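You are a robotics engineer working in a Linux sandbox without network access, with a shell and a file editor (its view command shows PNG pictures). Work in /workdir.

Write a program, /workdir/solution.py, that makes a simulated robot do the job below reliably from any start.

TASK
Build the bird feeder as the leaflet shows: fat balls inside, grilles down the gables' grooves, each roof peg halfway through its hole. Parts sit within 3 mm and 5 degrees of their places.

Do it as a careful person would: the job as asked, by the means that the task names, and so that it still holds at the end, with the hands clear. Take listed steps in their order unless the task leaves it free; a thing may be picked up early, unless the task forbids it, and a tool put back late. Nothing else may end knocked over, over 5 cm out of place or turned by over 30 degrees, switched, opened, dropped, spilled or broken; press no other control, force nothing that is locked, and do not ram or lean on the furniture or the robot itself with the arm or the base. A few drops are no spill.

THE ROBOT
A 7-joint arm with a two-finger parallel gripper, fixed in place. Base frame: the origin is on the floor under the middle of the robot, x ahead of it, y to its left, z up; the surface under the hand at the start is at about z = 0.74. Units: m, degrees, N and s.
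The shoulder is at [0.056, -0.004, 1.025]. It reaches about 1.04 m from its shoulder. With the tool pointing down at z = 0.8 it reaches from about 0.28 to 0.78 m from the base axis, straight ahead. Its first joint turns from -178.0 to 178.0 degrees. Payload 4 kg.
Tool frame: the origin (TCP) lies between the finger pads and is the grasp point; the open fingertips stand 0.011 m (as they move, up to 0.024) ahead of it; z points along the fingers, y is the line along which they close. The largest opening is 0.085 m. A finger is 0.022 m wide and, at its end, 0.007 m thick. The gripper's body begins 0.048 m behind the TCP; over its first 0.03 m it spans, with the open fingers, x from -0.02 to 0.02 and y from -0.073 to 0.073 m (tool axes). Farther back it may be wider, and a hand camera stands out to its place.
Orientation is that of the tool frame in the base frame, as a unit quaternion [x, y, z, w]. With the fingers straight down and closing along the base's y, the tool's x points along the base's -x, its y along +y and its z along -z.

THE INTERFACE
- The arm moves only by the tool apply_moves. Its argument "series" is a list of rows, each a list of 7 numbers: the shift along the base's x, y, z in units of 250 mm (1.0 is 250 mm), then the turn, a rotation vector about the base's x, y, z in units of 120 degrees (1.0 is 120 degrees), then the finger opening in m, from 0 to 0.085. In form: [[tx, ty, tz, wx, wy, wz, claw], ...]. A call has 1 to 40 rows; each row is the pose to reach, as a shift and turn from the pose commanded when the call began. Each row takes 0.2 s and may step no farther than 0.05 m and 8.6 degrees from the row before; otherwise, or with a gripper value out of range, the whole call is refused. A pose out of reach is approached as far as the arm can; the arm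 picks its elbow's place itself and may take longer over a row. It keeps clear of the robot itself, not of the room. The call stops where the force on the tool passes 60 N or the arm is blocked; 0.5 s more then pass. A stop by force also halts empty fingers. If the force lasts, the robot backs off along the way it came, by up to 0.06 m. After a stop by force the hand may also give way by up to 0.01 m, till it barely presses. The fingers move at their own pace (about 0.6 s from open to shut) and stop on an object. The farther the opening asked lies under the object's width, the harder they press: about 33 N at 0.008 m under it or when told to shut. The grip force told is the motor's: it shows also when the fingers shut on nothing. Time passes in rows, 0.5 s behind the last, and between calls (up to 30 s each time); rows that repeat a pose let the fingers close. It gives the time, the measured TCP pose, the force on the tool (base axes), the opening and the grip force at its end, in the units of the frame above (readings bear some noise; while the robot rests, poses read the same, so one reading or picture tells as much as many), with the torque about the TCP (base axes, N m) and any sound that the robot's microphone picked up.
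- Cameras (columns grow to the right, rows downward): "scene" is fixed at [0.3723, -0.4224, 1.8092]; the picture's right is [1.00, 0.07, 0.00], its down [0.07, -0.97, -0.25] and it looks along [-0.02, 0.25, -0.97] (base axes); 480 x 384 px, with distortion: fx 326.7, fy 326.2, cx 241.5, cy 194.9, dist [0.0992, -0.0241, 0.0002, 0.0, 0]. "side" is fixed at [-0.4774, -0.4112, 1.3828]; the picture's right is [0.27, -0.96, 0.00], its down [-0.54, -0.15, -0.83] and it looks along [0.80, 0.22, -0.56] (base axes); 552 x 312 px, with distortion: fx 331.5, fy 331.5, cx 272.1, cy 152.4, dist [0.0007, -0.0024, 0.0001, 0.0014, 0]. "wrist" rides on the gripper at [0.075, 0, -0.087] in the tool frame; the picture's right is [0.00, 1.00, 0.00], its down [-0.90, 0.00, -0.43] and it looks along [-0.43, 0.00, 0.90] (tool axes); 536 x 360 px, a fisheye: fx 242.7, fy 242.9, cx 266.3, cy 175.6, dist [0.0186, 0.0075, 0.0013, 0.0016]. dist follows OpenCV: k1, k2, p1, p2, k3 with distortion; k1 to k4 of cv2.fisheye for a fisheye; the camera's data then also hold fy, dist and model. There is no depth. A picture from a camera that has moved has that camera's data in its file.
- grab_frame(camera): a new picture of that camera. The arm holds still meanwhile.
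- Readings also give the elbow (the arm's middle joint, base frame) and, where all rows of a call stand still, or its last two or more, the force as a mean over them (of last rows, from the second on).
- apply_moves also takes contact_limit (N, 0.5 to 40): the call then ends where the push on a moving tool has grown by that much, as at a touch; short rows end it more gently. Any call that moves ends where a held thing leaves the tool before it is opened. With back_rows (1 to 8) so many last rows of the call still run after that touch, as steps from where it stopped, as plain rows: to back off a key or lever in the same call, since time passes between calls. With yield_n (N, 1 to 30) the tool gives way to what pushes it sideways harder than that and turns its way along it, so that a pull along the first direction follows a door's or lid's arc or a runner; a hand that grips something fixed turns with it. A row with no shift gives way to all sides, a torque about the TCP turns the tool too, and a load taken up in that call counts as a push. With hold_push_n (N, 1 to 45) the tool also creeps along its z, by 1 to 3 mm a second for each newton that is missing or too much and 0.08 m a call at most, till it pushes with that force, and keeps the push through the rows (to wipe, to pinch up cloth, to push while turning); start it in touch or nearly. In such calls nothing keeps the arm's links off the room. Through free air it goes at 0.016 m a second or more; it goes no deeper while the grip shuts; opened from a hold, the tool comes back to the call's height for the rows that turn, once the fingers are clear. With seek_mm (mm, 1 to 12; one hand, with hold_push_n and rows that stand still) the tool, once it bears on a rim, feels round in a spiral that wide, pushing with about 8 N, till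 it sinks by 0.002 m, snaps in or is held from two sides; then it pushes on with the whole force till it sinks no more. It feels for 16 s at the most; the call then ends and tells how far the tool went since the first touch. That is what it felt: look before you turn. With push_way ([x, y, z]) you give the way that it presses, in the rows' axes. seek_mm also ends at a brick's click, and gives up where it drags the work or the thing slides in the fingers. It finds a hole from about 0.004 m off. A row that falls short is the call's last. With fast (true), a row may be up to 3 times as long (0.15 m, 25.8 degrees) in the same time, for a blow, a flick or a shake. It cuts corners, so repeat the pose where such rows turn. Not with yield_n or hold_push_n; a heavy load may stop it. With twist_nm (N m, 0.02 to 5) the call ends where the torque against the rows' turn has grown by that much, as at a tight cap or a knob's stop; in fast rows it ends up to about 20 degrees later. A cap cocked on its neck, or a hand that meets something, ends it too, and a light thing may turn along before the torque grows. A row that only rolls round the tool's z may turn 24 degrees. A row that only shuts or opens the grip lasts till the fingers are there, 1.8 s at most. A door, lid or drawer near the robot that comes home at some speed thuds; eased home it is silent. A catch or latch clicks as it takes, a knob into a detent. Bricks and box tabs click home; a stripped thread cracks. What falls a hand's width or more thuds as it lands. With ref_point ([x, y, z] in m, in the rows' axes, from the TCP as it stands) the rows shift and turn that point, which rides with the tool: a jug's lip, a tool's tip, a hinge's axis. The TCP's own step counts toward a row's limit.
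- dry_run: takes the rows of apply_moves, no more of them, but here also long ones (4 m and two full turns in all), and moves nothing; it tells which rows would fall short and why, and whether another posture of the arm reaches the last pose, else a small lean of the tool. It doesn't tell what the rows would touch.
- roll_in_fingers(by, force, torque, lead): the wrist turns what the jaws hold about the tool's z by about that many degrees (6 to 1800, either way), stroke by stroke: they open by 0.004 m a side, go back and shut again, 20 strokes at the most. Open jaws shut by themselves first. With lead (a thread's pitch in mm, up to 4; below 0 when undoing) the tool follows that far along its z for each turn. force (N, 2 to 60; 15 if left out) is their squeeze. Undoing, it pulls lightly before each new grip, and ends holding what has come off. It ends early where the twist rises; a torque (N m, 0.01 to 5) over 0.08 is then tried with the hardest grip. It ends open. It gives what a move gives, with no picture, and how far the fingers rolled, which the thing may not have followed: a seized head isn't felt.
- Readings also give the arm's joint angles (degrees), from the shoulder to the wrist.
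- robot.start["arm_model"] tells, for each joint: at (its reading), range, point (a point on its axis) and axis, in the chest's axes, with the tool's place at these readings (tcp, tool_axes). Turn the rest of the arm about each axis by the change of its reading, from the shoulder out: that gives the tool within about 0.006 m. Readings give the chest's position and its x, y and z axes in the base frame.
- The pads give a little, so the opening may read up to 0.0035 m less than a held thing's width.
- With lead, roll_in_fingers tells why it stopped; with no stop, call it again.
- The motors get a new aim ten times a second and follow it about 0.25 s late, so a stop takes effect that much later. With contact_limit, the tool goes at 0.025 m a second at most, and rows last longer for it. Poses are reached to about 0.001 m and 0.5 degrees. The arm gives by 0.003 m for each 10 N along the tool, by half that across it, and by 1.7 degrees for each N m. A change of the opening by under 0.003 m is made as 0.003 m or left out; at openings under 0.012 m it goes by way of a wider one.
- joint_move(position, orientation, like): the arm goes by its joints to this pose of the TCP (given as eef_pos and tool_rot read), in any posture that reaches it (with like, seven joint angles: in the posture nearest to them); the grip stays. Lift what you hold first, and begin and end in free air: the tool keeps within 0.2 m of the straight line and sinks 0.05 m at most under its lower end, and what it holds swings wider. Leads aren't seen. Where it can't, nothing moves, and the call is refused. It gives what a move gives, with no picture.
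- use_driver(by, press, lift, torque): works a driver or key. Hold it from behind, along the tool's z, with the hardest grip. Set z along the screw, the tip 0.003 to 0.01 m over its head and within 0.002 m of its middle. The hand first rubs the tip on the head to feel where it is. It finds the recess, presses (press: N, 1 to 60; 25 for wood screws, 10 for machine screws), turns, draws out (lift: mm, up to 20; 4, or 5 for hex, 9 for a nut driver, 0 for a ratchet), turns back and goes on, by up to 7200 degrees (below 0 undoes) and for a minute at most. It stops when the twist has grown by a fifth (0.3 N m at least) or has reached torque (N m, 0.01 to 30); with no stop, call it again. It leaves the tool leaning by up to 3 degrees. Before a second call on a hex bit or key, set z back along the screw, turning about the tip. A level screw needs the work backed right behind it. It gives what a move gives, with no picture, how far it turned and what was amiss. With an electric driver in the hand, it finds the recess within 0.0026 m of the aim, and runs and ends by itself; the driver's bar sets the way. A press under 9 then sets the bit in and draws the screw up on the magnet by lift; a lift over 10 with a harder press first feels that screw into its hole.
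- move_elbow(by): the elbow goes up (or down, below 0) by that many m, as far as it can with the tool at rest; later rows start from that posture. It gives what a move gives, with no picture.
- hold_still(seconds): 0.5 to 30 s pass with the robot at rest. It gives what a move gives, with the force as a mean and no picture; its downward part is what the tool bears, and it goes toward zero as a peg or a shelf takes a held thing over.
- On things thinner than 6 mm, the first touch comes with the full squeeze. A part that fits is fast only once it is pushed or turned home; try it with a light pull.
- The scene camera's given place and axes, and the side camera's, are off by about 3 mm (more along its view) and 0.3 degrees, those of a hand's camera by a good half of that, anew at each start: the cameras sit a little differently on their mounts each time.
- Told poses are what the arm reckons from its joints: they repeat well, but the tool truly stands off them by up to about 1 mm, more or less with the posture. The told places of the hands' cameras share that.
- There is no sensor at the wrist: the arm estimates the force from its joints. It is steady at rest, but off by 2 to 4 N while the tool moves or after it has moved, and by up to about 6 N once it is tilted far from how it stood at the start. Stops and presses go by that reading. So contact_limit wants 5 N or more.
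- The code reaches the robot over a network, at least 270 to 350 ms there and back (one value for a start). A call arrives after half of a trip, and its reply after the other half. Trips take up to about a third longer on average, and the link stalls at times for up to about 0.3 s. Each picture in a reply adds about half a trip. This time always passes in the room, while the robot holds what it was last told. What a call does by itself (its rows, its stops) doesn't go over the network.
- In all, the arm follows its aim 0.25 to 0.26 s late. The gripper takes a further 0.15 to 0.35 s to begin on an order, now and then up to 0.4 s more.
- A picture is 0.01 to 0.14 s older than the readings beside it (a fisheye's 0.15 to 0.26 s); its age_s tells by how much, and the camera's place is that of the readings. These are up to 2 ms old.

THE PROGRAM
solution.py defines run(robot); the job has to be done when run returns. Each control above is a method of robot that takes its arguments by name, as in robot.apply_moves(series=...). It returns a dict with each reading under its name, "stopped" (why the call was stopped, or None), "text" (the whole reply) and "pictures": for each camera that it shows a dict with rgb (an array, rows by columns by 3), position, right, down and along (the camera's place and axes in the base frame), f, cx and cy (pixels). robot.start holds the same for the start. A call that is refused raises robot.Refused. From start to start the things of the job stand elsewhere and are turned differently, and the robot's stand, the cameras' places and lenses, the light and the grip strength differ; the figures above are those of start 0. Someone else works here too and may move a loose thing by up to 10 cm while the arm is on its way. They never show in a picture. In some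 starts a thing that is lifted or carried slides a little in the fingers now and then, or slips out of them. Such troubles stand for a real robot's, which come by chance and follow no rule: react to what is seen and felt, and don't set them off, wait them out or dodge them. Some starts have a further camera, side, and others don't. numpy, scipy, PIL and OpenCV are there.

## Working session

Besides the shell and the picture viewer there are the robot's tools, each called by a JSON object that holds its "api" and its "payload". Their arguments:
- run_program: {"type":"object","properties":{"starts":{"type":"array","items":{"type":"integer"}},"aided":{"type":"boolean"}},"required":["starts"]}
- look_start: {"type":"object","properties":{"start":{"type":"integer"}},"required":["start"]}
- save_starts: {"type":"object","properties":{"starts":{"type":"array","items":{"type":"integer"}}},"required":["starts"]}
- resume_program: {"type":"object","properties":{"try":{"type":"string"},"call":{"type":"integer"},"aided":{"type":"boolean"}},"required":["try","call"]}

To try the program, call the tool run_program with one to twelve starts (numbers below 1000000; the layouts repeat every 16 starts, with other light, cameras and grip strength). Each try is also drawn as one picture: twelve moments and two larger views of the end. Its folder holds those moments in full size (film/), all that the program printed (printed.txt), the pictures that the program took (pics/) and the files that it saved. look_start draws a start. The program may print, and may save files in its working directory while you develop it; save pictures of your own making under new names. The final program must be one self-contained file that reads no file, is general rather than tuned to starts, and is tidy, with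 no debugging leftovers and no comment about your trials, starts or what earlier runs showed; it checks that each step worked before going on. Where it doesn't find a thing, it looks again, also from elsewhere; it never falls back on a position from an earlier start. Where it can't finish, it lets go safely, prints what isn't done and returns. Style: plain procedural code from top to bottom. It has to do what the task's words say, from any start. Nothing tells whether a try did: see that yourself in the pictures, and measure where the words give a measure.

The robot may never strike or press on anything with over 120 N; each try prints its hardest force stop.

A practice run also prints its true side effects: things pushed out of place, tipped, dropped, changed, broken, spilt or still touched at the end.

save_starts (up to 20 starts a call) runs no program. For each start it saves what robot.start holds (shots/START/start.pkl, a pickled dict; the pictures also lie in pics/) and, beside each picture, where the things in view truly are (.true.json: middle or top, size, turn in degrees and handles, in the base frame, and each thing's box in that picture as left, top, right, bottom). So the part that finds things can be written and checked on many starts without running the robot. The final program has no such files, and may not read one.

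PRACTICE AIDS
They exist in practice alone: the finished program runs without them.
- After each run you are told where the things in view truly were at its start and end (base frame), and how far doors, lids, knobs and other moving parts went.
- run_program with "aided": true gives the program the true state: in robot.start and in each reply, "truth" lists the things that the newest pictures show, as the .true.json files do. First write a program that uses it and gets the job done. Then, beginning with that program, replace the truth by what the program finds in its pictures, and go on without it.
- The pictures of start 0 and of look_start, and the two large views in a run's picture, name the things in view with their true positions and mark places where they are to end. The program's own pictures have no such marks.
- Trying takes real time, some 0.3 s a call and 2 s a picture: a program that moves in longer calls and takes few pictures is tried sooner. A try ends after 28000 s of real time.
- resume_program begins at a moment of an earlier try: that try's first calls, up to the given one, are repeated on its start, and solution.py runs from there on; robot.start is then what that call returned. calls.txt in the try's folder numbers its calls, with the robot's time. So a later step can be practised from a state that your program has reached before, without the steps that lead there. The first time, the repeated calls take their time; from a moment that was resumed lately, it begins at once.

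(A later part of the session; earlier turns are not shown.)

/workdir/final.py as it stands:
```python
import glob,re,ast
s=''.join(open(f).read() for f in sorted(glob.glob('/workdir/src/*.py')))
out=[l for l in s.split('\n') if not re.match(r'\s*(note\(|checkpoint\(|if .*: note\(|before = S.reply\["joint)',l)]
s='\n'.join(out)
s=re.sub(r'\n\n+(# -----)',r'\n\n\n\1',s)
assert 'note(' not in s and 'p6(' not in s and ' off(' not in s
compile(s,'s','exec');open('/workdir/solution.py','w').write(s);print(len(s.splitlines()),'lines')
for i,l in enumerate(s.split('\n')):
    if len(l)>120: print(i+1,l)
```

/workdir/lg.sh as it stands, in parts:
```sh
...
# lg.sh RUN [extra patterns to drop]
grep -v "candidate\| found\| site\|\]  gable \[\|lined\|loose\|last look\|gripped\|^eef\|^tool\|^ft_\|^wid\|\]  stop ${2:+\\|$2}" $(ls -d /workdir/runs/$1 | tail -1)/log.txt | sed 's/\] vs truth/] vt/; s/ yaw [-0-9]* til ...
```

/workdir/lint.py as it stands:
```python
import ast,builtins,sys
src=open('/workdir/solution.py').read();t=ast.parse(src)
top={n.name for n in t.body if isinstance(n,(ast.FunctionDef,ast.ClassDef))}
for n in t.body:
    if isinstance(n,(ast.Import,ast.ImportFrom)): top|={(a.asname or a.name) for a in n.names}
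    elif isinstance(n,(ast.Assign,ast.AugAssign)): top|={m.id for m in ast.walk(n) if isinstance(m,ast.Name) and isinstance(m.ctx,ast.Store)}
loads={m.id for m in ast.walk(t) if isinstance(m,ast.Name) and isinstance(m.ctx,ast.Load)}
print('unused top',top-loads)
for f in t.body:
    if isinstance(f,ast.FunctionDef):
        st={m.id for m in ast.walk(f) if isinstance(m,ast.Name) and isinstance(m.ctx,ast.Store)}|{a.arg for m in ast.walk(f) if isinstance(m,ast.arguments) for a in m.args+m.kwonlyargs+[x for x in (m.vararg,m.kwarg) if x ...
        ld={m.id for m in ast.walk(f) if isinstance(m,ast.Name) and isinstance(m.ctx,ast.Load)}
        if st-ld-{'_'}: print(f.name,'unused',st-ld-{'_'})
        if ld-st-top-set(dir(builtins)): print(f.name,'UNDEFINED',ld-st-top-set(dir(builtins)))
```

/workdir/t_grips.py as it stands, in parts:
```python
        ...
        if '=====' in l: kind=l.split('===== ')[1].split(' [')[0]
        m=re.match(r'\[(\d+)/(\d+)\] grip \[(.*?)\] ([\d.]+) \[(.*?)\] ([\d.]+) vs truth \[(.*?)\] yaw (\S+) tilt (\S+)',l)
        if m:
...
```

```bash
cd /workdir && for r in runs/035_*; do echo $r; grep -E "FAKE|felt|swung|\] put |TROUBLE|FAILED|FITTED grille|!!" $r/log.txt | sed -n '/FAKE/,$p' | sed 's/vs truth/vt/; s/ yaw [-0-9]* tilt/ t/; s/TRUE.*//' | awk '/\] put /{print $1,$2,$3,$4,$(NF-1),$NF; next}{print}' | cut -c1-110; done | head -170
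```

```text
runs/035_start2100
[110/32] FAKE 0 12 3 true grip [0.82 0. 13.05 0. 3. 0.]
[112/33]  swung [1.32 0. 1.52 -0. 4. 0.] vt [-1.2 -0.5 11.] t 3
[114/34]  swung [1.19 0. 1.41 0. 3.75 -0.] vt [-1.1 0.1 11.9] t 1
[120/34]  felt [11.7 12.51] 0.9
[122/35]  swung [0.58 0. 13.1 -0. 2.83 0.] vt [0.4 -0.2 0.4] t 0
[135/38] put 0 0.28 False False
[142/40] FITTED grille 1.5 0.1 
[153/43] FAKE 0 10 0 true grip [-0.12 0. 9.76 0. 0. 0.]
[155/44]  swung [0. 0. -0.12 -0. 0.25 0.] vt [-0.6 -0.1 10.1] t 0
[171/47] put 0 10.36 False False
[175/48]  swung [0.12 0. 0. -0. 0.5 -0.] vt [-2. -0.3 9.9] t 0
[181/48]  felt [9.93 10.49] 0.6
[183/49]  swung [-0.35 0. 9.89 -0. -0.15 0.] vt [-1. -0.2 -0.3] t 0
[199/52] put 1 0.02 False False
[206/54] FITTED grille 1.1 0.0 
[216/57] FAKE 6 6 -4 true grip [4.44 0. 2.77 -0. -4. 0.]
[219/58]  swung [1.72 0. 0.31 -0. 3.25 0.] vt [-3.5 -0.1 2.3] t 4
[225/58]  felt [3.46 9.99] 7.5
[227/59]  swung [6.01 -0. 3.31 -0. -4.24 0.] vt [1.3 -0.1 -0.5] t 0
[243/62] put 0 -0.29 False False
[251/64] FITTED grille 0.8 0.4 
[263/67] FAKE 3 9 -6 true grip [0.1 0. 5.95 0. -6. 0.]
[265/68]  swung [-0.43 0. -0.2 -0. -0.5 0.] vt [1.4 0.6 4.3] t 6
[276/71] put 0 12.69 False False
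[280/72]  swung [-0.43 0. -0.2 -0. -0.5 0.] vt [1.2 -0.2 6.2] t 5
[286/72]  felt [7.26 11.25] 4.6
[288/73]  swung [1.79 -0. 6.89 -0. -5.08 -0.] vt [-0. -0. -1.1] t 1
[302/76] put 1 -0.87 False False
[309/78] FITTED grille 1.4 0.2 
runs/035_start2101
[115/32] FAKE 0 10 0 true grip [0.45 0. 9.72 0. 0. 0.]
[117/33]  swung [0.69 0. -0.04 0. 0.5 0.] vt [-0. -0.5 10.3] t 0
[128/36] put 0 10.93 False False
[132/37]  swung [0.81 0. 0.08 0. 0.75 0.] vt [-0.1 -0.5 9.5] t 0
[138/37]  felt [12.27 11.29] -1.1
[140/38]  swung [1.21 -0. 12.4 0. 1.87 -0.] vt [0.8 -1.1 -0.6] t 0
[153/41] put 1 0.1 False False
[160/43] FITTED grille 1.7 0.2 
[171/46] FAKE 6 6 -4 true grip [4.34 0. 4.1 -0. -4. 0.]
[173/47]  swung [1.29 0. 1.18 -0. 2.25 0.] vt [2.8 -1.6 2.3] t 4
[179/47]  felt [3.96 9.34] 6.2
[181/48]  swung [4.21 -0. 4.76 -0. -3.92 0.] vt [0.7 -0.4 -1.4] t 0
[197/51] put 0 -0.62 False False
[204/53] FITTED grille 0.5 0.0 
[214/56] FAKE 0 5 0 true grip [0.32 0. 4.8 0. 0. 0.]
[216/57]  swung [0.68 0. 0.16 0. 0.75 0.] vt [-0.4 -0.3 4.1] t 0
[232/60] put 0 5.77 False False
[239/62] FITTED grille 1.3 0.2 
[250/65] FAKE -3 8 5 true grip [-0.96 0. 11.9 0. 5. 0.]
[252/66]  swung [0.06 0. 2.14 0. 1.25 0.] vt [2.6 -0.5 8.9] t 5
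[267/69] put 0 9.46 False False
[271/70]  swung [-1.08 0. 1.02 0. -1. 0.] vt [2.6 -0.7 8.3] t 1
[277/70]  felt [9.47 6.16] -3.8
[279/71]  swung [-4.18 0. 10.75 0. 2.8 0.] vt [0.1 -0.3 -0.8] t 0
[295/74] put 1 2.33 False False
[302/76] FITTED grille 1.3 0.1 
runs/035_start2102
[110/32] FAKE 0 10 0 true grip [-0.1 0. 10.08 0. 0. 0.]
[113/33]  swung [0.5 0. 0.69 -0. 1.25 0.] vt [1.1 1.1 9.5] t 0
[128/36] put 0 10.79 False False
[132/37]  swung [1. 0. 1.16 0. 2.25 0.] vt [0.4 1.1 10.] t 0
[138/37]  felt [10.36 11.52] 1.3
[140/38]  swung [0.31 0. 11.45 -0. 0.92 0.] vt [-0.5 0.7 -1.] t 0
[154/41] put 1 0.07 False False
[161/43] FITTED grille 1.6 0.2 
[172/46] FAKE 0 5 0 true grip [-0.05 0. 4.91 0. 0. 0.]
[175/47]  swung [0.67 0. 0.63 0. 1.5 0.] vt [-0.3 0.7 3.8] t 0
[191/50] put 0 5.23 False False
[199/52] FITTED grille 2.1 0.1 
[209/55] FAKE -7 4 0 true grip [-7.15 0. 4.72 0. 0. 0.]
[211/56]  swung [-2.6 0. -1.98 0. -5.25 0.] vt [2.9 0.5 6.1] t 0
[213/57]  swung [-2.38 0. -1.71 0. -4.75 0.] vt [2.9 0.8 7.1] t 5
[219/57]  felt [7.87 3.68] -4.8
[221/58]  swung [-6.63 0. 6.25 0. 0.04 0.] vt [-0.7 0.8 -1.3] t 0
[237/61] put 0 -0.69 False False
[244/63] FITTED grille 1.0 0.1 
[255/66] FAKE 3 9 -6 true grip [0.49 0. 6.01 0. -6. 0.]
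[257/67]  swung [-0.96 0. -1.18 -0. -2.5 0.] vt [-0.5 1.1 6.2] t 6
[263/67]  felt [7.7 10.62] 3.4
[265/68]  swung [0.76 -0. 6.48 -0. -5.85 -0.] vt [0.1 0.2 -1.3] t 0
[277/71] put 0 -0.66 False False
[284/73] FITTED grille 1.4 0.2 
runs/035_start2103
[99/32] FAKE -7 4 0 true grip [-7.45 0. 3.28 0. 0. 0.]
[101/33]  swung [-2.76 0. -3.44 0. -5.25 0.] vt [-4.7 0.1 7.] t 0
[103/34]  swung [-3.18 0. -3.98 0. -6.25 0.] vt [-2.7 -0.2 8.] t 5
[109/34]  felt [8.19 3.38] -5.5
[111/35]  swung [-7.81 0. 4.22 0. -0.74 0.] vt [-0.2 0.5 -0.9] t 0
[120/38] put 0 93.06 False True
[123/39]  swung [-5.66 0. 6.5 0. 3.01 0.] vt [0.9 0.3 -1.6] t 4
[125/40]  swung [-5.66 0. 6.5 0. 3.01 0.] vt [0.2 0.6 -0.9] t 0
[131/40]  felt [1.92 -0.49] -2.8
[133/41]  swung [-4.08 0. 8.36 0. 5.76 0.] vt [0.5 0.6 -1.1] t 0
[149/44] put 1 -0.45 False False
[156/46] FITTED grille 0.8 0.1 
[167/49] FAKE -3 8 5 true grip [-1.45 0. 10.24 0. 5. 0.]
[169/50]  swung [0.16 0. 0.94 0. 2.25 -0.] vt [-2. 0.3 9.6] t 5
[175/50]  felt [10.36 7.96] -2.8
[177/51]  swung [-2.32 0. 11.64 0. 5. -0.] vt [0.6 -0.5 -0.2] t 0
[189/54] put 0 -0.46 False False
[196/56] FITTED grille 1.3 0.4 
[206/59] FAKE 0 0 8 true grip [4.14 -0. 3.13 0. 8. 0.]
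[207/59]  !! stopped in row 10: the held thing left the tool; the commanded pose is now the measured one [] [0
[207/59] TROUBLE stopped in row 10: the held thing left the tool; the commanded pose is now the measured one
[229/66]  swung [0.4 0. 0.25 -0. 0.25 0.] vt [0.9 0.1 -0.] t 0
[243/69] put 0 0.33 False False
[250/71] FITTED grille 0.8 0.1 
[261/74] FAKE 0 10 0 true grip [-0. 0. 9.94 0. 0. 0.]
[263/75]  swung [0.12 0. 0.06 -0. 0.25 0.] vt [-1.2 -0.2 8.7] t 0
[275/78] put 0 9.96 False False
[279/79]  swung [0.12 0. 0.06 -0. 0.25 0.] vt [-1.7 0.3 8.9] t 0
[285/79]  felt [9.6 10.02] 0.5
[287/80]  swung [-0.86 0. 9.64 -0. -0.22 0.] vt [0.1 -0.1 -0.4] t 0
[303/83] put 1 -0.06 False False
[310/85] FITTED grille 1.7 0.1 
runs/035_start2107
[115/32] FAKE 0 5 0 true grip [0.24 0. 5.1 0. 0. 0.]
[117/33]  swung [1.09 0. 0.93 0. 1.75 0.] vt [1.1 0.4 3.9] t 0
[123/33]  felt [4.69 5.9] 1.4
[125/34]  swung [1.2 0. 5.54 -0. 0.36 0.] vt [0.5 0.2 -0.4] t 0
[141/37] put 0 0.25 False False
[149/39] FITTED grille 1.4 0.1 
[160/42] FAKE 6 6 -4 true grip [4.63 0. 3.69 -0. -4. 0.]
[162/43]  swung [2.65 0. 1.75 -0. 4.5 0.] vt [-3. -0.4 1.7] t 4
[164/44]  swung [2.4 0. 1.53 -0. 4. 0.] vt [-3.5 -0.1 1.5] t 8
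[170/44]  felt [3.24 10.63] 8.5
[172/45]  swung [7.45 -0. 4.24 -0. -4.46 0.] vt [0.9 0.2 -1.6] t 0
[188/48] put 0 -0.48 False False
[195/50] FITTED grille 1.6 0.2 
[205/53] FAKE -7 4 0 true grip [-6.79 0. 3.77 0. 0. 0.]
[207/54]  swung [-2.27 0. -3.02 0. -5.5 0.] vt [4.2 0.2 7.3] t 0
[209/55]  swung [-2.05 0. -2.76 0. -5. 0.] vt [3.7 -0.4 7.] t 5
[215/55]  felt [7.68 3.41] -4.9
[217/56]  swung [-6.06 0. 5. 0. -0.1 0.] vt [-0.1 -0. -1.] t 0
[232/59] put 0 -0.34 False False
[240/61] FITTED grille 1.5 0.4 
[252/64] FAKE 3 9 -6 true grip [0.27 0. 6.12 0. -6. 0.]
[254/65]  swung [-0.83 0. -0.67 -0. -1.75 0.] vt [1. 0.3 5.6] t 6
[260/65]  felt [7.19 10.66] 4.0
[262/66]  swung [0.78 -0. 6.39 -0. -5.72 -0.] vt [0.3 -0. -0.6] t 0
[278/69] put 0 -0.26 False False
[286/71] FITTED grille 1.3 0.3 
runs/035_start2110
[101/32] FAKE -7 4 0 true grip [-6.81 0. 5.07 0. 0. 0.]
[103/33]  swung [-2.63 0. -1.99 0. -6. 0.] vt [-5. -0.2 7.] t 0
[105/34]  swung [3.18 0. 3.72 -0. 5.75 0.] vt [-8.8 0.2 4.3] t 8
[107/35]  swung [0.44 0. 1.32 -0. 0.5 -0.] vt [-7.5 0.8 5.5] t 3
[109/36]  swung [-1.49 0. -0.68 0. -3.5 0.] vt [-4.3 0.3 8.7] t 2
[109/36] TROUBLE the grille isn't in the fingers as it was
[129/40]  swung [-0.31 0. -0.25 0. 0. 0.] vt [-0.6 -0.3 0.2] t 0
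[141/43] put 0 1.13 False False
[148/45] FITTED grille 1.5 0.3 
[159/48] FAKE 3 9 -6 true grip [0.61 0. 5.85 0. -6. 0.]
[161/49]  swung [-0.86 0. -1.34 -0. -2.5 0.] vt [1.4 0. 6.] t 6
[167/49]  felt [7.41 10.71] 3.8
[169/50]  swung [0.85 -0. 6. -0. -6.28 -0.] vt [-0.9 0.1 -1.4] t 0
[185/53] put 0 -0.47 False False
[192/55] FITTED grille 0.6 0.2 
[202/58] FAKE 0 12 3 true grip [1.5 0. 13.3 0. 3. 0.]
[205/59]  swung [2.13 0. 1.87 -0. 4.25 -0.] vt [0.6 -0.5 11.5] t 3
[207/60]  swung [2. 0. 1.76 -0. 4. -0.] vt [1.5 -0.2 11.6] t 1
[213/60]  felt [12.89 13.88] 1.1
[215/61]  swung [1.67 0. 14.62 -0. 2.87 0.] vt [0.5 -0. -1.9] t 0
[231/64] put 0 0.12 False False
[238/66] FITTED grille 1.8 0.1 
[249/69] FAKE -3 8 5 true grip [-0.57 0. 10.49 0. 5. 0.]
[252/70]  swung [1.16 0. 1.35 0. 2.5 -0.] vt [-1.7 0.1 7.5] t 5
[258/70]  felt [9.32 7.37] -2.2
[260/71]  swung [-0.64 0. 10.93 0. 4.73 -0.] vt [0.6 -0.1 -1.2] t 0
```

```bash
cd /workdir && cp -r src src_035 && python final.py && python lint.py && sed -n 1,150p solution.py
```

```text
1753 lines
unused top {'run'}
"""Builds the bird feeder in the leaflet's order, guided by the wrist camera.

Lengths are in mm, angles in degrees, poses are 4 x 4 matrices. Work is done in the bench frame:
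its origin is the middle of the feeder floor's top, x runs along the floor and y toward the leaflet.
"""
from itertools import islice, product
from types import SimpleNamespace as Record

import cv2
import numpy as np
from numpy.linalg import inv, norm
from scipy.spatial import ConvexHull
from scipy.spatial.transform import Rotation

X, Y, Z = np.eye(3)
TABLE, BOARD = -36.0, -24.0
S = Record()


# ---------------------------------------------------------------- poses and solids

def shift(x=0.0, y=0.0, z=0.0):
    T = np.eye(4)
    T[:3, 3] = x, y, z
    return T


def turn(x=0.0, y=0.0, z=0.0):
    T = np.eye(4)
    T[:3, :3] = cv2.Rodrigues(np.radians([x, y, z]))[0]
    return T


def apply(T, points):
    return np.asarray(points, float) @ T[:3, :3].T + T[:3, 3]


def turn_between(A, B):
    return Rotation.from_matrix(B[:3, :3] @ A[:3, :3].T).as_rotvec(degrees=True)


def nudge(T, step):
    """T shifted by step[:3] and turned about its own origin by the rotation vector step[3:]."""
    moved = turn(*step[3:]) @ T
    moved[:3, 3] = T[:3, 3] + step[:3]
    return moved


def difference(A, B):
    return np.r_[B[:3, 3] - A[:3, 3], turn_between(A, B)]


def bearing(vector):
    return np.degrees(np.arctan2(vector[1], vector[0]))


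def wrap(angle):
    return (angle + 180) % 360 - 180


def box(x0, x1, y0, y1, z0, z1):
    return np.array(list(product((x0, x1), (y0, y1), (z0, z1))), float)


def ring(centre, radius, u=X, v=Y, count=24):
    a = np.arange(count)[:, None] * 2 * np.pi / count
    return np.array(centre, float) + radius * (np.cos(a) * u + np.sin(a) * v)


def sphere(radius, count):
    k = np.arange(count) + 0.5
    z, a = 1 - 2 * k / count, 2.39996 * k
    return radius * np.c_[np.sqrt(1 - z * z) * np.cos(a), np.sqrt(1 - z * z) * np.sin(a), z]


def planes_of(points):
    return np.unique(ConvexHull(points).equations.round(5), axis=0)


def depth_in(planes, points):
    return -(points @ planes[:, :3].T + planes[:, 3]).max(axis=1)


def line(a, b, side, other):
    """Samples along an edge: place, direction and the normals of the two faces that meet there."""
    a, b = np.array(a, float), np.array(b, float)
    length = norm(b - a)
    count = int(max(1, round(0.8 * length ** 0.7)))
    share = (np.arange(count)[:, None] + 1) / (count + 1)
    return np.c_[a + share * (b - a), np.tile(np.r_[(b - a) / length, side, other], (count, 1))]


def mark(corners, normal):
    """The rim of a hole or pocket in a flat face."""
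    return np.vstack([line(a, b, normal, normal) for a, b in zip(corners, np.roll(corners, 1, axis=0))])


def rectangle(x0, x1, y0, y1, z):
    return np.array([(x0, y0, z), (x1, y0, z), (x1, y1, z), (x0, y1, z)], float)


def shape(solids, marks=()):
    """A rigid thing made of convex solids, with the edges by which a camera sees it."""
    planes = [planes_of(points) for points in solids]
    edges = list(marks)
    for k, points in enumerate(solids):
        hull = ConvexHull(points)
        normals = hull.equations[:, :3]
        for face, corner in product(range(len(normals)), range(3)):
            other = hull.neighbors[face, corner]
            if other > face and normals[face] @ normals[other] < 0.9999:
                samples = line(*points[np.delete(hull.simplices[face], corner)], normals[face], normals[other])
                for inside in planes[:k] + planes[k + 1:]:
                    samples = samples[depth_in(inside, samples[:, :3]) < -0.2]
                edges.append(samples)
    points = np.vstack(solids)
    return Record(solids=solids, planes=planes, edges=np.vstack(edges), points=points)


def placed(T, solids):
    return [apply(T, points) for points in solids]


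DIRECTIONS = np.vstack([sphere(1, 120), np.eye(3), -np.eye(3)])


def obstacle_set(solids):
    ways = np.vstack([DIRECTIONS] + [planes_of(points)[:, :3] for points in solids if len(points) < 20])
    ways = -np.unique(ways.round(3), axis=0)
    points, starts = np.vstack(solids), np.cumsum([0] + [len(points) for points in solids[:-1]])
    return Record(points=points, starts=starts, ways=ways, near=np.minimum.reduceat(points @ ways.T, starts))


def clearance(T, solids, obstacles):
    """A lower bound of the distance between solids carried at T and a set of obstacles."""
    points, starts = apply(T, np.vstack(solids)), np.cumsum([0] + [len(points) for points in solids[:-1]])
    axes = T[:3, :3].T
    own = np.vstack([axes, np.cross(axes[:, None], np.eye(3)).reshape(9, 3)])
    own = own[norm(own, axis=1) > 0.05]
    own = np.vstack([own, -own]) / np.tile(norm(own, axis=1), 2)[:, None]
    near = np.hstack([obstacles.near, np.minimum.reduceat(obstacles.points @ own.T, obstacles.starts)])
    far = np.maximum.reduceat(points @ np.vstack([obstacles.ways, own]).T, starts)
    return (near[:, None] - far).max(axis=2).min()


# ---------------------------------------------------------------- the kit and the gripper

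def floor_shape():
    solids, marks = [box(-160, 160, -80, 80, -24, 0)], []
    for sx, sy in product((-1, 1), (-1, 1)):
```

```bash
cd /workdir && sed -n 136,440p src/c_sight.py | grep -v "^\s*note("
```

```text
def fit(kind, T, views, spread, frame=None, others=(), widths=(5, 3.5, 2.5, 1.7, 1.2, 0.9, 0.9)):
    """Moves a part's pose until its edges lie on those in the views.

    spread is how far it may be off along and about the axes of frame. Gives the pose and the share of edges seen."""
    frame = shift(*T[:3, 3]) if frame is None else frame
    total, support, shown = np.zeros(6), 0.0, []
    for step, width in enumerate(widths):
        if step % 3 == 0:
            shown = [(view, *visible_edges(kind, T, view, list(others))) for view in views]
        matches = [match_edges(kind, T, *entry, width) for entry in shown if len(entry[1])]
        if sum(len(m[0]) for m in matches) < 6:
            return T, 0.0
        points, gain, offset, trust = (np.concatenate(column) for column in zip(*matches))
        gain = gain @ frame[:3, :3]
        rows = np.c_[gain, np.radians(np.cross(apply(inv(frame), points), gain))]
        weight = trust * min(1.0, 100 / len(trust)) / max(1.0, width / 2) ** 2
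        stiffness = 1 / np.square(spread)
        change = np.linalg.solve((rows.T * weight) @ rows + np.diag(stiffness),
                                 (rows.T * weight) @ offset - stiffness * total)
        total += change
        T = frame @ shift(*change[:3]) @ turn(*change[3:]) @ inv(frame) @ T
        support = trust.sum() / (len(trust) + 5)
    return T, support


def calibrate(kind, T, views):
    """Fits the floor's pose and the wrist camera's true seat together; each view may be a little off by itself."""
    total, stiffness = np.zeros(12), 1 / np.square([9, 9, 9, 0.1, 0.1, 3, 1.5, 1.5, 2, 0.2, 0.2, 0.2])
    scatter = np.diag(1 / np.square([0.3, 0.3, 0.3, 0.06, 0.06, 0.06]))
    for width in (4, 3, 2, 1.5, 1, 1, 0.8, 0.8):
        normal, pull = np.diag(stiffness), -stiffness * total
        for view in views:
            edges, outline = visible_edges(kind, T, view, [])
            if len(edges) < 30:
                continue
            points, gain, offset, trust = match_edges(kind, T, view, edges, outline, width)
            camera = camera_of(view)
            turned = gain @ camera[:3, :3]
            rows = np.c_[gain, np.radians(np.cross(points - T[:3, 3], gain)),
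                         -turned, -np.radians(np.cross(apply(inv(camera), points), turned))]
            square, side = (rows.T * trust) @ rows, (rows.T * trust) @ offset
            slack = square[:, 6:] @ inv(square[6:, 6:] + scatter)
            normal, pull = normal + square - slack @ square[6:], pull + side - slack @ side[6:]
        change = np.linalg.solve(normal, pull)
        total += change
        T = nudge(T, change[:6])
        S.mount_error = S.mount_error @ shift(*change[6:9]) @ turn(*change[9:])
    return T


def without(view, image, solids):
    """A copy of an image with the solids' pixels set to 0."""
    image = image.copy()
    for points in solids:
        pixels, inside = project(view, (points[:, None] + points[::1 + len(points) // 16]).reshape(-1, 3) / 2)
        if inside.any():
            cv2.fillConvexPoly(image, cv2.convexHull(pixels.round().astype(np.int32)), 0)
    return image


def clear_of_hand(view):
    """1 where a picture shows the room, 0 where it shows the gripper."""
    if "clear" not in view.maps:
        hand = placed(tool_of(view), finger_solids(view.opening) + PALM[:1]) if view.on_wrist else []
        view.maps["clear"] = without(view, np.ones(view.rgb.shape[:2], np.float32), hand)
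    return view.maps["clear"]


def from_above(views, images, xs, ys, z):
    """The mean of the views' images over a level grid, and how many views see each cell."""
    gx, gy = np.meshgrid(xs, ys)
    total, count = 0.0, 0.0
    for view, image in zip(views, images):
        pixels, inside = project(view, np.dstack([gx, gy, np.full(gx.shape, z)]))
        weight = inside * sample(clear_of_hand(view), pixels)
        total, count = total + weight * sample(image, pixels), count + weight
    return (total / (count + 1e-6)).astype(np.float32), count


def floor_guesses(views):
    """Likely poses of the wooden floor on its grey board, seen in the base frame, the best first."""
    xs, ys = np.arange(-300, 1100, 5.0), np.arange(-900, 900, 5.0)
    u, v = np.meshgrid(np.arange(-300, 301, 5), np.arange(-300, 301, 5))
    tones = [np.log((view.rgb[..., 1] + 8) / (view.rgb[..., 2] + 8)) for view in views]
    tone, count = from_above(views, [np.clip(t - np.median(t), -0.4, 0.4) for t in tones], xs, ys, -8)
    guesses = []
    for yaw in range(0, 180, 3):
        x, y = apply(turn(z=-yaw), np.c_[u.ravel(), v.ravel(), np.zeros(u.size)]).T[:2].reshape(2, *u.shape)
        wood = (abs(x) < 156) & (abs(y) < 76)
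        rim = (abs(x) < 200) & (abs(y) < 120) & ((abs(x) > 168) | (abs(y) > 88))
        score = cv2.filter2D(tone, -1, (wood / wood.sum() - rim / rim.sum()).astype(np.float32)) * (count > 0.5)
        row, column = np.unravel_index(score.argmax(), score.shape)
        away = bearing((xs[column], ys[row])) - 90
        guesses.append((score.max(), shift(xs[column], ys[row]) @ turn(z=away + wrap(2 * (yaw - away)) / 2)))
    return [T for _, T in sorted(guesses, key=lambda guess: -guess[0])]


def board_white(view, floor):
    """The board's colour, read along the floor's near side."""
    points = [(x, y, BOARD) for x in range(-190, 150, 6) for y in range(-125, -94, 6)]
    pixels, inside = project(view, apply(floor, points))
    inside &= sample(clear_of_hand(view), pixels[None])[0] > 0.5
    return np.median(sample(view.rgb, pixels[None])[0][inside], axis=0) if inside.sum() > 40 else None


def probes(kind, R):
    """Points just inside and just beside the outline that a part turned by R shows from above, with their weights."""
    corners = apply(R, kind.shape.points)
    low, high = corners.min(axis=0), corners.max(axis=0)
    points = np.random.default_rng(0).uniform(low - (12, 12, 0), high + (12, 12, 0), (30000, 3))
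    depth = np.max([depth_in(planes, points) for planes in moved_planes(R, kind.shape.planes)], axis=0)
    outline = ConvexHull(corners[:, :2]).equations
    beyond = (points[:, :2] @ outline[:, :2].T + outline[:, 2]).max(axis=1)
    inside = points[(depth > 1) & (beyond > -12)][:60]
    waist = low[2] + min(0.5 * (high[2] - low[2]), 70)
    beside = points[(beyond > 4) & (depth > -12) & (points[:, 2] > waist - 20)][:60]
    weights = np.r_[np.full(len(inside), 1 / len(inside)), np.full(len(beside), -0.8 / len(beside))]
    return np.vstack([inside, beside]), weights


def likely_places(kind, views, known, fallen):
    """Resting poses at which the views show the part's colour inside it and not around it, the best first."""
    cell, pad = 4, 44
    xs, ys = np.arange(-440.0, kind.reach, cell), np.arange(-290.0, 270 if fallen else 150, cell)
    levels = sorted({TABLE, BOARD, 0, *kind.levels}) if fallen else kind.levels
    colour = "mesh" if kind.colour == "grey" else kind.colour
    images = [without(view, colour_map(view, colour), known) for view in views]
    layers, poses = {}, []
    best, choice = np.zeros((len(ys), len(xs)), np.float32), np.zeros((len(ys), len(xs)), int)
    for rest in kind.rests:
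        points, weights = probes(kind, rest)
        lowest, reach = apply(rest, kind.shape.points)[:, 2].min(), norm(points[:, :2], axis=1).max()
        period, finest = (kind.period, 3) if rest[2, 2] == 1 else (360, 6)
        for yaw, level in product(np.arange(0, period, max(finest, 360 / reach)), levels):
            poses.append(shift(z=level - lowest) @ turn(z=yaw) @ rest)
            score = np.zeros_like(best)
            cells = np.round(apply(poses[-1] @ inv(rest), points) / cell).astype(int)
            for (i, j, k), weight in zip(cells, weights.astype(np.float32)):
                if k not in layers:
                    mean, count = from_above(views, images, xs, ys, k * cell)
                    layers[k] = np.pad(mean * count / (count + 0.5), pad + 2)
                score += weight * layers[k][pad + 2 + j:, pad + 2 + i:][:len(ys), :len(xs)]
            score[np.outer(abs(ys) < 80, abs(xs) < 160) & (level < 0)] = 0
            choice[score > best] = len(poses) - 1
            best = np.maximum(best, score)
    places = []
    while len(places) < 7 and best.max() > 0.08:
        row, column = np.unravel_index(best.argmax(), best.shape)
        places.append((best.max(), shift(xs[column], ys[row]) @ poses[choice[row, column]]))
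        cv2.circle(best, (int(column), int(row)), 6, 0, -1)
    return places


GRILLE_LINES = np.array([(x, 0, z, *Z) for x in np.arange(-4.5, 5) * 13.82 for z in (-18, 0, 18)]
                        + [(x, 0, z, *Z * np.sign(84 - abs(x))) for x in (-96, -80, 80, 96) for z in (-27, -9, 9, 27)]
                        + [(x, 0, z, *X * 1.5) for x in np.linspace(-72, 72, 8) for z in (-36, 36)])


def skin_of(kind, count=120):
    """Points spread evenly over a part's surface, each with its normal."""
    hulls = [ConvexHull(points) for points in kind.shape.solids]
    corners = np.vstack([hull.points[hull.simplices] for hull in hulls])
    normals = np.vstack([hull.equations[:, :3] for hull in hulls])
    areas = norm(np.cross(corners[:, 1] - corners[:, 0], corners[:, 2] - corners[:, 0]), axis=1).cumsum()
    faces = np.searchsorted(areas, (np.arange(count) + 0.5) / count * areas[-1])
    points = np.einsum("nk,nki->ni", np.random.default_rng(0).dirichlet((1, 1, 1), count), corners[faces])
    outside = np.max([depth_in(planes, points + normals[faces]) for planes in kind.shape.planes], axis=0) < 0
    return np.c_[points, normals[faces]][outside]


def line_field(view):
    """For each pixel, how the lines near it run, as a vector at twice their angle."""
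    tone = cv2.GaussianBlur(np.log(view.rgb + 12), (0, 0), 0.5)
    gx, gy = cv2.Sobel(tone, -1, 1, 0) / 8, cv2.Sobel(tone, -1, 0, 1) / 8
    field = np.dstack([(gy * gy - gx * gx).sum(axis=2), -2 * (gx * gy).sum(axis=2)])
    return cv2.GaussianBlur(field / ((gx * gx + gy * gy).sum(axis=2)[..., None] + 0.05 ** 2), (0, 0), 3.5)


def agreement(kind, skin, poses, views, images):
    """For many poses at once: how well a part's outline covers its colour, or a grille's bars lie along lines."""
    R, total = poses[:, :3, :3].transpose(0, 2, 1), 0.0
    points, ways = skin[:, :3] @ R + poses[:, None, :3, 3], skin[:, 3:] @ R
    for view, image in zip(views, images):
        sight, (pixels, inside) = camera_of(view)[:3, 3] - points, project(view, points)
        distance, seen = norm(sight, axis=2), sample(image, pixels)
        if kind is GRILLE:
            u, v = np.moveaxis(project(view, points + ways)[0] - pixels, 2, 0)
            seen = (seen[..., 0] * (u * u - v * v) + seen[..., 1] * 2 * u * v) / (u * u + v * v + 1e-9)
            weight = ramp(abs((sight * R[:, None, 1]).sum(axis=2)) / distance, 0, 0.5) * skin[:, 3:].sum(axis=1)
        else:
            weight = np.maximum(0, (sight * ways).sum(axis=2)) / distance * (300 / np.maximum(distance, 230)) ** 2
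        total = total + (weight * inside * seen).mean(axis=1)
    return total / len(views)


def fallen_places(kind, views, known, near):
    """Poses in any attitude round a place that agree with the views, the best first: the fittest of many are bred."""
    random, count = np.random.default_rng(S.searches), 30000
    skin = GRILLE_LINES if kind is GRILLE else skin_of(kind)
    corners = kind.shape.points[::1 + len(kind.shape.points) // 30]
    images = [line_field(view) if kind is GRILLE else colour_map(view, kind.colour) - 0.4 for view in views]
    images = [(without(view, image, known).T * clear_of_hand(view).T).T.copy() for view, image in zip(views, images)]
    turns = (Rotation.from_rotvec(np.outer(random.uniform(0, 2 * np.pi, count), Z))
             * Rotation.create_group("O")[random.integers(24, size=count)]
             * Rotation.from_rotvec(random.normal(size=(count, 3)) * random.uniform(0, 0.5, (count, 1))))
    feet = np.c_[near[:2] + 65 * random.normal(size=(count, 2)), random.uniform(-30, 5, count)]
    for step in np.geomspace(1, 0.09, 17):
        poses = np.tile(np.eye(4), (len(feet), 1, 1))
        poses[:, :3, :3] = turns.as_matrix()
        poses[:, :3, 3] = feet - poses[:, :3, :3] @ corners.mean(axis=0) * (1, 1, 0)
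        poses[:, 2, 3] = feet[:, 2].clip(TABLE, 60) - (corners @ poses[:, 2, :3].T).min(axis=0)
        scores = agreement(kind, skin, poses, views, images)
        best = np.arange(0, len(scores), 16) + scores.reshape(-1, 16).argmax(axis=1)
        best = np.argsort(-scores)[:200] if step == 1 else best
        parents = np.repeat(best, 16)
        changes = step * random.normal(size=(len(parents), 6)) * (random.uniform(size=(len(parents), 6)) < 0.6)
        changes[::16] = 0
        turns, feet = turns[parents] * Rotation.from_rotvec(0.35 * changes[:, 3:]), feet[parents] + 16 * changes[:, :3]
    places = []
    for k in best[np.argsort(-scores[best])]:
        points = apply(poses[k], corners)
        gaps = [norm(points[:, None] - apply(T, corners), axis=2).min(axis=1).max() for _, T in places]
        if scores[k] > 0 and min(gaps, default=np.inf) > 20:
            places.append((scores[k], poses[k]))
    return places[:7]


def clutter(views, points):
    """How far all views show outlines at some points, from 0 to 1: a sign that an unknown thing stands there."""
    seen = []
    for view in views:
        if "busy" not in view.maps:
            tone = cv2.GaussianBlur(np.log(view.rgb + 10), (0, 0), 1.0)
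            slope = norm(np.dstack([cv2.Sobel(tone, -1, 1, 0), cv2.Sobel(tone, -1, 0, 1)]), axis=2) / 8
            view.maps["busy"] = cv2.GaussianBlur(cv2.dilate(ramp(slope, 0.06, 0.16), np.ones((9, 9))), (0, 0), 4)
        seen.append(sample(view.maps["busy"], project(view, points)[0][None])[0])
    return np.min(seen, axis=0).mean()


def cup_agreement(kind, T, views, others):
    """How well the views show a cup's colour on its wall and bottom, and its seeds in its mouth."""
    disc = np.vstack([ring((0, 0, 0), r, count=r) for r in (5, 11)])
    wall = np.vstack([ring((0, 0, z), 20, count=14) for z in (-9, 0, 9)])
    points = apply(T, np.vstack([disc + 12 * Z, disc - 15 * Z, wall]))
    normals = np.vstack([0 * disc + Z, 0 * disc - Z, wall * (0.05, 0.05, 0)]) @ T[:3, :3].T
    mouth, total, weight = np.arange(len(points)) < len(disc), 0.0, 0.1
    for view in views:
        eye, (pixels, inside) = camera_of(view)[:3, 3], project(view, points)
        square = ramp(((eye - points) * normals).sum(axis=1) / norm(eye - points, axis=1), 0.25, 1)
        square *= inside & ~hidden(points, eye, hand_planes(view) + list(others), 0)
        seen = [sample(colour_map(view, colour), pixels[None])[0] for colour in (kind.filling, kind.colour)]
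        total, weight = total + square @ np.where(mouth, *seen), weight + square.sum()
    return total / weight


def rail_agreement(T, views, others):
    """How clearly the views show a grille's top rail to end just at its ends: its bars look like its end posts."""
    xs, scores = np.arange(-86, 87, 2), []
    for view in views:
        eye = camera_of(view)[:3, 3]
        side = apply(inv(T), eye)[1] / norm(eye - T[:3, 3])
        points = apply(T, xs[:, None] * X + ((0, 2 * np.sign(side), 36) if abs(side) > 0.25 else (0, 0, 40)))
        pixels, shown = project(view, points)
        shown &= ~hidden(points, eye, hand_planes(view) + list(others), 0)
        colours = np.log(sample(view.rgb, pixels[None])[0] + 10)
        jump = norm(colours[2:] - colours[:-2], axis=1) * shown[2:] * shown[:-2]
        jump = jump / (jump + 0.1)
        scores.append(jump[0] + jump[-1] - jump[2:9].max() - jump[-9:-2].max())
    return ramp(np.mean(scores), -1, 0.4)


def grooves_forward(T, views, others):
    """A gable's pose, turned so that +x is the face on which the views show grooves."""
    evidence = 0.0
    for (sign, pose), view in product(((1, T), (-1, T @ turn(z=180))), views):
        edges, outline = visible_edges(GABLE, pose, view, others)
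        sight = (inv(pose) @ camera_of(view))[:3, 3] - edges[:, :3]
        grooves = (edges[:, 6] + edges[:, 9] > 1.99) & (edges[:, 2] < 100) & (sight[:, 0] > 0.28 * norm(sight, axis=1))
        if grooves.any():
            evidence += sign * (match_edges(GABLE, pose, view, edges[grooves], outline[grooves], 1.2)[3] - 0.38).sum()
    return T if evidence > -2 else T @ turn(z=180)


def best_fit(kind, T, views, others, slack, frame=None, tries=8, twins=()):
    """The best of many fits begun around T. slack is how far it may be off, in the axes of frame or its own."""
    random, best = np.random.default_rng(1), (T, -1.0)
    for round_ in range(2):
        centre = best[0]
        own = centre if frame is None else frame
        steps = [np.zeros(6)] + list(random.normal(size=(tries - 1, 6)) * slack / (1 + round_))
        starts = [own @ shift(*step[:3]) @ turn(*step[3:]) @ inv(own) @ centre for step in steps]
        for start in starts + [centre @ twin for twin in twins]:
            pose, support = fit(kind, start, views, np.add(slack, 0.02), start if frame is None else frame, others)
            support *= cup_agreement(kind, pose, views, others) if kind.filling else 1
            support *= rail_agreement(pose, views, others) if kind is GRILLE else 1
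            if support > best[1]:
                best = pose, support
    return best
```

```bash
cd /workdir && grep -v "^\s*note(" src/e_find.py
```

```text
# ---------------------------------------------------------------- finding things

OVERVIEW = [((-60, -90, -10), 200, 180, 0), ((-280, -60, -10), 200, 180, 10), ((-270, -130, -10), 200, 270, -15),
            ((-250, -20, -10), 200, 300, -25), ((0, -170, -10), 170, 270, 0), ((300, -150, -10), 190, 270, 0),
            ((330, -60, -10), 190, 360, 0)]
FLOOR_VIEWS = [((60, 0, 0), 100, 360, 0), ((-40, 0, 0), 100, 360, 15), ((0, 0, 0), 90, 270, -25),
               ((-70, 0, 0), 90, 180, -5), ((50, 0, 0), 110, 180, 30)]
UNEXPLORED = [box(-400, -190, -260, 115, BOARD, 140), box(-400, 560, -260, 115, BOARD, 45)]
NARROW = (2.5, 1.7, 1.2, 0.9, 0.9)


def part_of(kind):
    return Record(kind=kind, pose=None, seat=None, home=None, slot=None, last_seen=None, tried=[], doubted=[],
                  looks=0, pushes=0, standoff=39.0)


def blockers(part):
    """The planes of all that may hide a part."""
    planes = [planes_of(points) for points in S.racks]
    for other in S.parts:
        pose = S.tool @ S.grip if other is S.held else other.pose
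        if other is not part and pose is not None:
            planes += moved_planes(pose, other.kind.hull_planes)
    return planes


def plainest(kind, T):
    """The same pose of a round part, without any turn about its own round axis."""
    if not kind.round_about:
        return T
    x, z = T[:3, 0] if kind.round_about == "x" else X, T[:3, 2] if kind.round_about == "z" else Z
    y = np.cross(z, x) / norm(np.cross(z, x))
    plain = T.copy()
    plain[:3, :3] = np.c_[x, y, np.cross(x, y)] if kind.round_about == "x" else np.c_[np.cross(y, z), y, z]
    return plain


def settled(kind, T):
    """The nearest pose in which a part rests level on one of its supports."""
    steepest = abs(T[2, :3]).argmax()
    T = nudge(T, np.r_[0, 0, 0, np.degrees(np.cross(T[:3, steepest] * np.sign(T[2, steepest]), Z))])
    return shift(z=min(np.subtract(kind.levels, apply(T, kind.shape.points)[:, 2].min()), key=abs)) @ T


def grounded(kind, T):
    """A measured pose, raised so that the part doesn't sink into the table, the board or the floor that it lies on."""
    x, y, z = apply(T, kind.shape.points).T
    ground = np.select([(abs(x) < 158) & (abs(y) < 78), (abs(x) < 368) & (abs(y + 55) < 168)], [0, BOARD], TABLE)
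    sunk = ground - z
    return shift(z=max(sunk[sunk < 4].max(initial=0), min(ground.min(), BOARD) - z.min())) @ T


def middle_of(part):
    return apply(part.pose, part.kind.shape.points.mean(axis=0))


def slack_of(kind, T):
    """How far a first guess of a pose may be off."""
    return kind.slack if abs(T[2, 2]) > 0.998 or "z" in kind.round_about else (6, 6, 6, 7, 7, 7)


def guesses_for(kind, views, others, near):
    """First guesses of where a part lies, each with how its score compares to the best one's.

    A grille shows little from above, so it is also looked for beside the other one."""
    alike = [points for other in others if other.kind.colour == kind.colour
             for points in placed(other.pose, other.kind.hulls)]
    lists = [likely_places(kind, views, [] if kind is GABLE else alike, S.searches > 0)]
    if near is not None and kind is not BALL:
        lists.append(fallen_places(kind, views, alike, near))
    lists += [[(1.0, settled(kind, other.pose) @ shift(y=y)) for y in (-56, 56)]
              for other in others if kind is GRILLE and other.kind is GRILLE and other.seat is None]
    return [(score / places[0][0], T) for places in lists for score, T in places]


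def overlap(kind, T, others, solids=()):
    """The share of a part's core at T that lies in other parts or in solids. Pockets in the floor are left free."""
    taken, points = [planes_of(points) for points in solids], apply(T, kind.shape.points)
    for other in others:
        grow = -6 if other is S.floor else 4 * (other.kind.colour == kind.colour)
        taken += [planes - (0, 0, 0, grow) for planes in moved_planes(other.pose, other.kind.hull_planes)]
    return max([(depth_in(planes, (points + points.mean(axis=0)) / 2) > 0).mean() for planes in taken], default=0)


def identify(kind, views, near=None, enough=0.36):
    """Gives a pose to as many missing parts of a kind as the views show. Round near, one may lie in any attitude."""
    for part in [part for part in S.parts if part.kind is kind and part.pose is None]:
        others = [other for other in S.parts if other.pose is not None and other is not S.held]
        barred, found = S.racks + [LEAFLET_STAND, box(kind.reach, 900, -300, 400, -100, 200)], []
        supports = obstacle_set(sum((placed(other.pose, other.kind.hulls) for other in others), ROOM[:2] + S.racks))
        for score, guess in guesses_for(kind, views, others, near):
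            close = sorted([view for view in views if project(view, guess[:3, 3])[1]],
                           key=lambda view: norm(camera_of(view)[:3, 3] - guess[:3, 3]))[:4]
            pose, support = best_fit(kind, guess, close, blockers(part), slack_of(kind, guess), None, 6, kind.twins)
            lowest = apply(pose, kind.shape.points)[:, 2].min()
            possible = overlap(kind, pose, others, barred) < 0.2 and lowest > TABLE - 8
            possible = possible and clearance(pose, kind.hulls, supports) < 15
            score /= 1 if near is None else 1 + (norm((pose[:3, 3] - near)[:2]) / 220) ** 2
            score *= 0.3 ** sum(norm((pose - doubted)[:3, 3]) < 15 for doubted in part.doubted)
            if possible and support > enough:
                found.append((support * np.sqrt(score), plainest(kind, pose)))
        if not found:
            return
        part.pose = max(found, key=lambda entry: entry[0])[1]


def set_bench(T):
    """Moves the bench frame to the level pose nearest to T."""
    level = shift(*T[:2, 3]) @ turn(z=bearing(T[:3, 0]))
    S.bench, S.aim, S.tool = S.bench @ level, inv(level) @ S.aim, inv(level) @ S.tool


def find_floor():
    """Takes the hand over the feeder's floor and puts the bench frame there."""
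    views = [make_view(picture, S.width) for picture in S.robot.start["pictures"].values()]
    for attempt in range(4):
        set_bench(floor_guesses(views)[0] if attempt == 0 else inv(S.bench) @ shift(z=776) @ floor_guesses(views)[0])
        over = shift(0, -120, 250) @ facing(270)
        lifted = shift(z=max(0, 250 - S.aim[2, 3])) @ S.aim
        if posture(over) and not move(lifted, shift(*over[:3, 3] - lifted[:3, 3]) @ lifted):
            swing_to(over)
            view = look()
            S.white = board_white(view, np.eye(4))
            if S.white is not None:
                pose, support = fit(FLOOR, np.eye(4), [view], (15, 15, 4, 0.1, 0.1, 4),
                                    widths=(12, 9, 7, 5, 3.5, 2.5, 1.7, 1.2, 0.9))
                if support > 0.5:
                    set_bench(pose)
                    return view
        S.bench, S.aim = shift(z=776), inv(shift(z=776)) @ S.bench @ S.aim
        move(shift(y=(120, -240, 120, 0)[attempt], z=40) @ S.aim)
        views = [look(), look("scene")]
    raise Trouble("the feeder's floor wasn't found")


def survey():
    """Looks over the whole bench, learns how the wrist camera sits and finds the parts."""
    views = [find_floor()] + [look_at(*entry) for entry in OVERVIEW + FLOOR_VIEWS]
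    S.floor.pose = S.floor_measured = calibrate(FLOOR, np.eye(4), views)
    for kind in (ROOF, GABLE, GRILLE, PERCH, BALL, PEG, SEED_CUP, NUT_CUP):
        identify(kind, views[:1 + len(OVERVIEW)])
        if missing(kind):
            search(kind)
        for part in S.parts:
            if part.kind is kind and part.pose is not None:
                part.slot = settled(kind, part.pose)
                S.racks += placed(part.slot, kind.rack)
    S.unexplored = []


def missing(kind):
    return sum(part.kind is kind and part.pose is None for part in S.parts)


def search(kind, near=None):
    """Looks for missing parts of a kind: first round a place, if one is given, then over the whole bench."""
    before = missing(kind)
    rounds = [[((near[0], near[1], -10), 190, heading, 0) for heading in (180, 270, 360)]] if near is not None else []
    rounds += [OVERVIEW, [((x, y, -10), 190, heading, lean) for x, y, heading, lean in (
        (330, 20, 180, 0), (400, -150, 300, 0), (100, -180, 200, 0), (0, 60, 270, 0), (-150, -190, 340, 0),
        (-330, -180, 200, 0), (-340, 40, 270, -10), (-340, 40, 180, 0))]]
    for places, enough in zip(rounds, (0.52, 0.45, 0.36)[-len(rounds):]):
        S.searches += 1
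        identify(kind, [look_at(*entry) for entry in places], near, enough)
        if missing(kind) < before:
            return


def locate(part, expected=None):
    """Measures a part from two sides. It counts as level, or as expected, unless it clearly isn't."""
    kind, others = part.kind, blockers(part)
    sides = np.add(kind.sides, ((0, 0), (20, 0), (-20, 8))[part.looks % 3])
    sides, part.looks = sorted(sides, key=lambda side: abs(side[0] - angles_of(S.aim)[0])), part.looks + 1
    distance = 60 + 0.4 * np.ptp(kind.shape.points, axis=0).max()
    views = [look_at(middle_of(part), distance, *side, blockers=others) for side in sides]
    slack, twins = (slack_of(kind, part.pose), kind.twins) if expected is None else (np.minimum(kind.slack, 2.5), ())
    pose = best_fit(kind, part.pose, views, others, slack, twins=twins)[0]
    pose, support = fit(kind, pose, views, np.add(slack, 0.02), pose, others, NARROW)
    expected = settled(kind, plainest(kind, pose)) if expected is None else expected
    plain, nearly = fit(kind, expected, views, (1.5, 1.5, 1, 0.05, 0.05, 1), None, others, NARROW)
    if nearly > 0.88 * support:
        pose, support = plain, nearly
    latest = fit(kind, pose, views[-1:], (1, 1, 1, 0.3, 0.3, 0.3), None, others, NARROW)[1]
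    alike = [other for other in S.parts if other.kind is kind and other is not part and other.seat is not None]
    if support < 0.38 or 0 < latest < 0.25 or overlap(kind, pose, alike) > 0.2:
        lose(part, f"the {kind.name} isn't where it was")
    pose = pose if part.seat is not None else grounded(kind, pose)
    part.pose = grooves_forward(pose, views, others) if kind is GABLE else plainest(kind, pose)
    return views


def lose(part, why):
    """Gives up a part's pose, so that it is looked for anew."""
    part.doubted.append(part.pose)
    part.pose, part.seat, part.last_seen = None, None, part.pose[:3, 3]
    raise Trouble(why)
```

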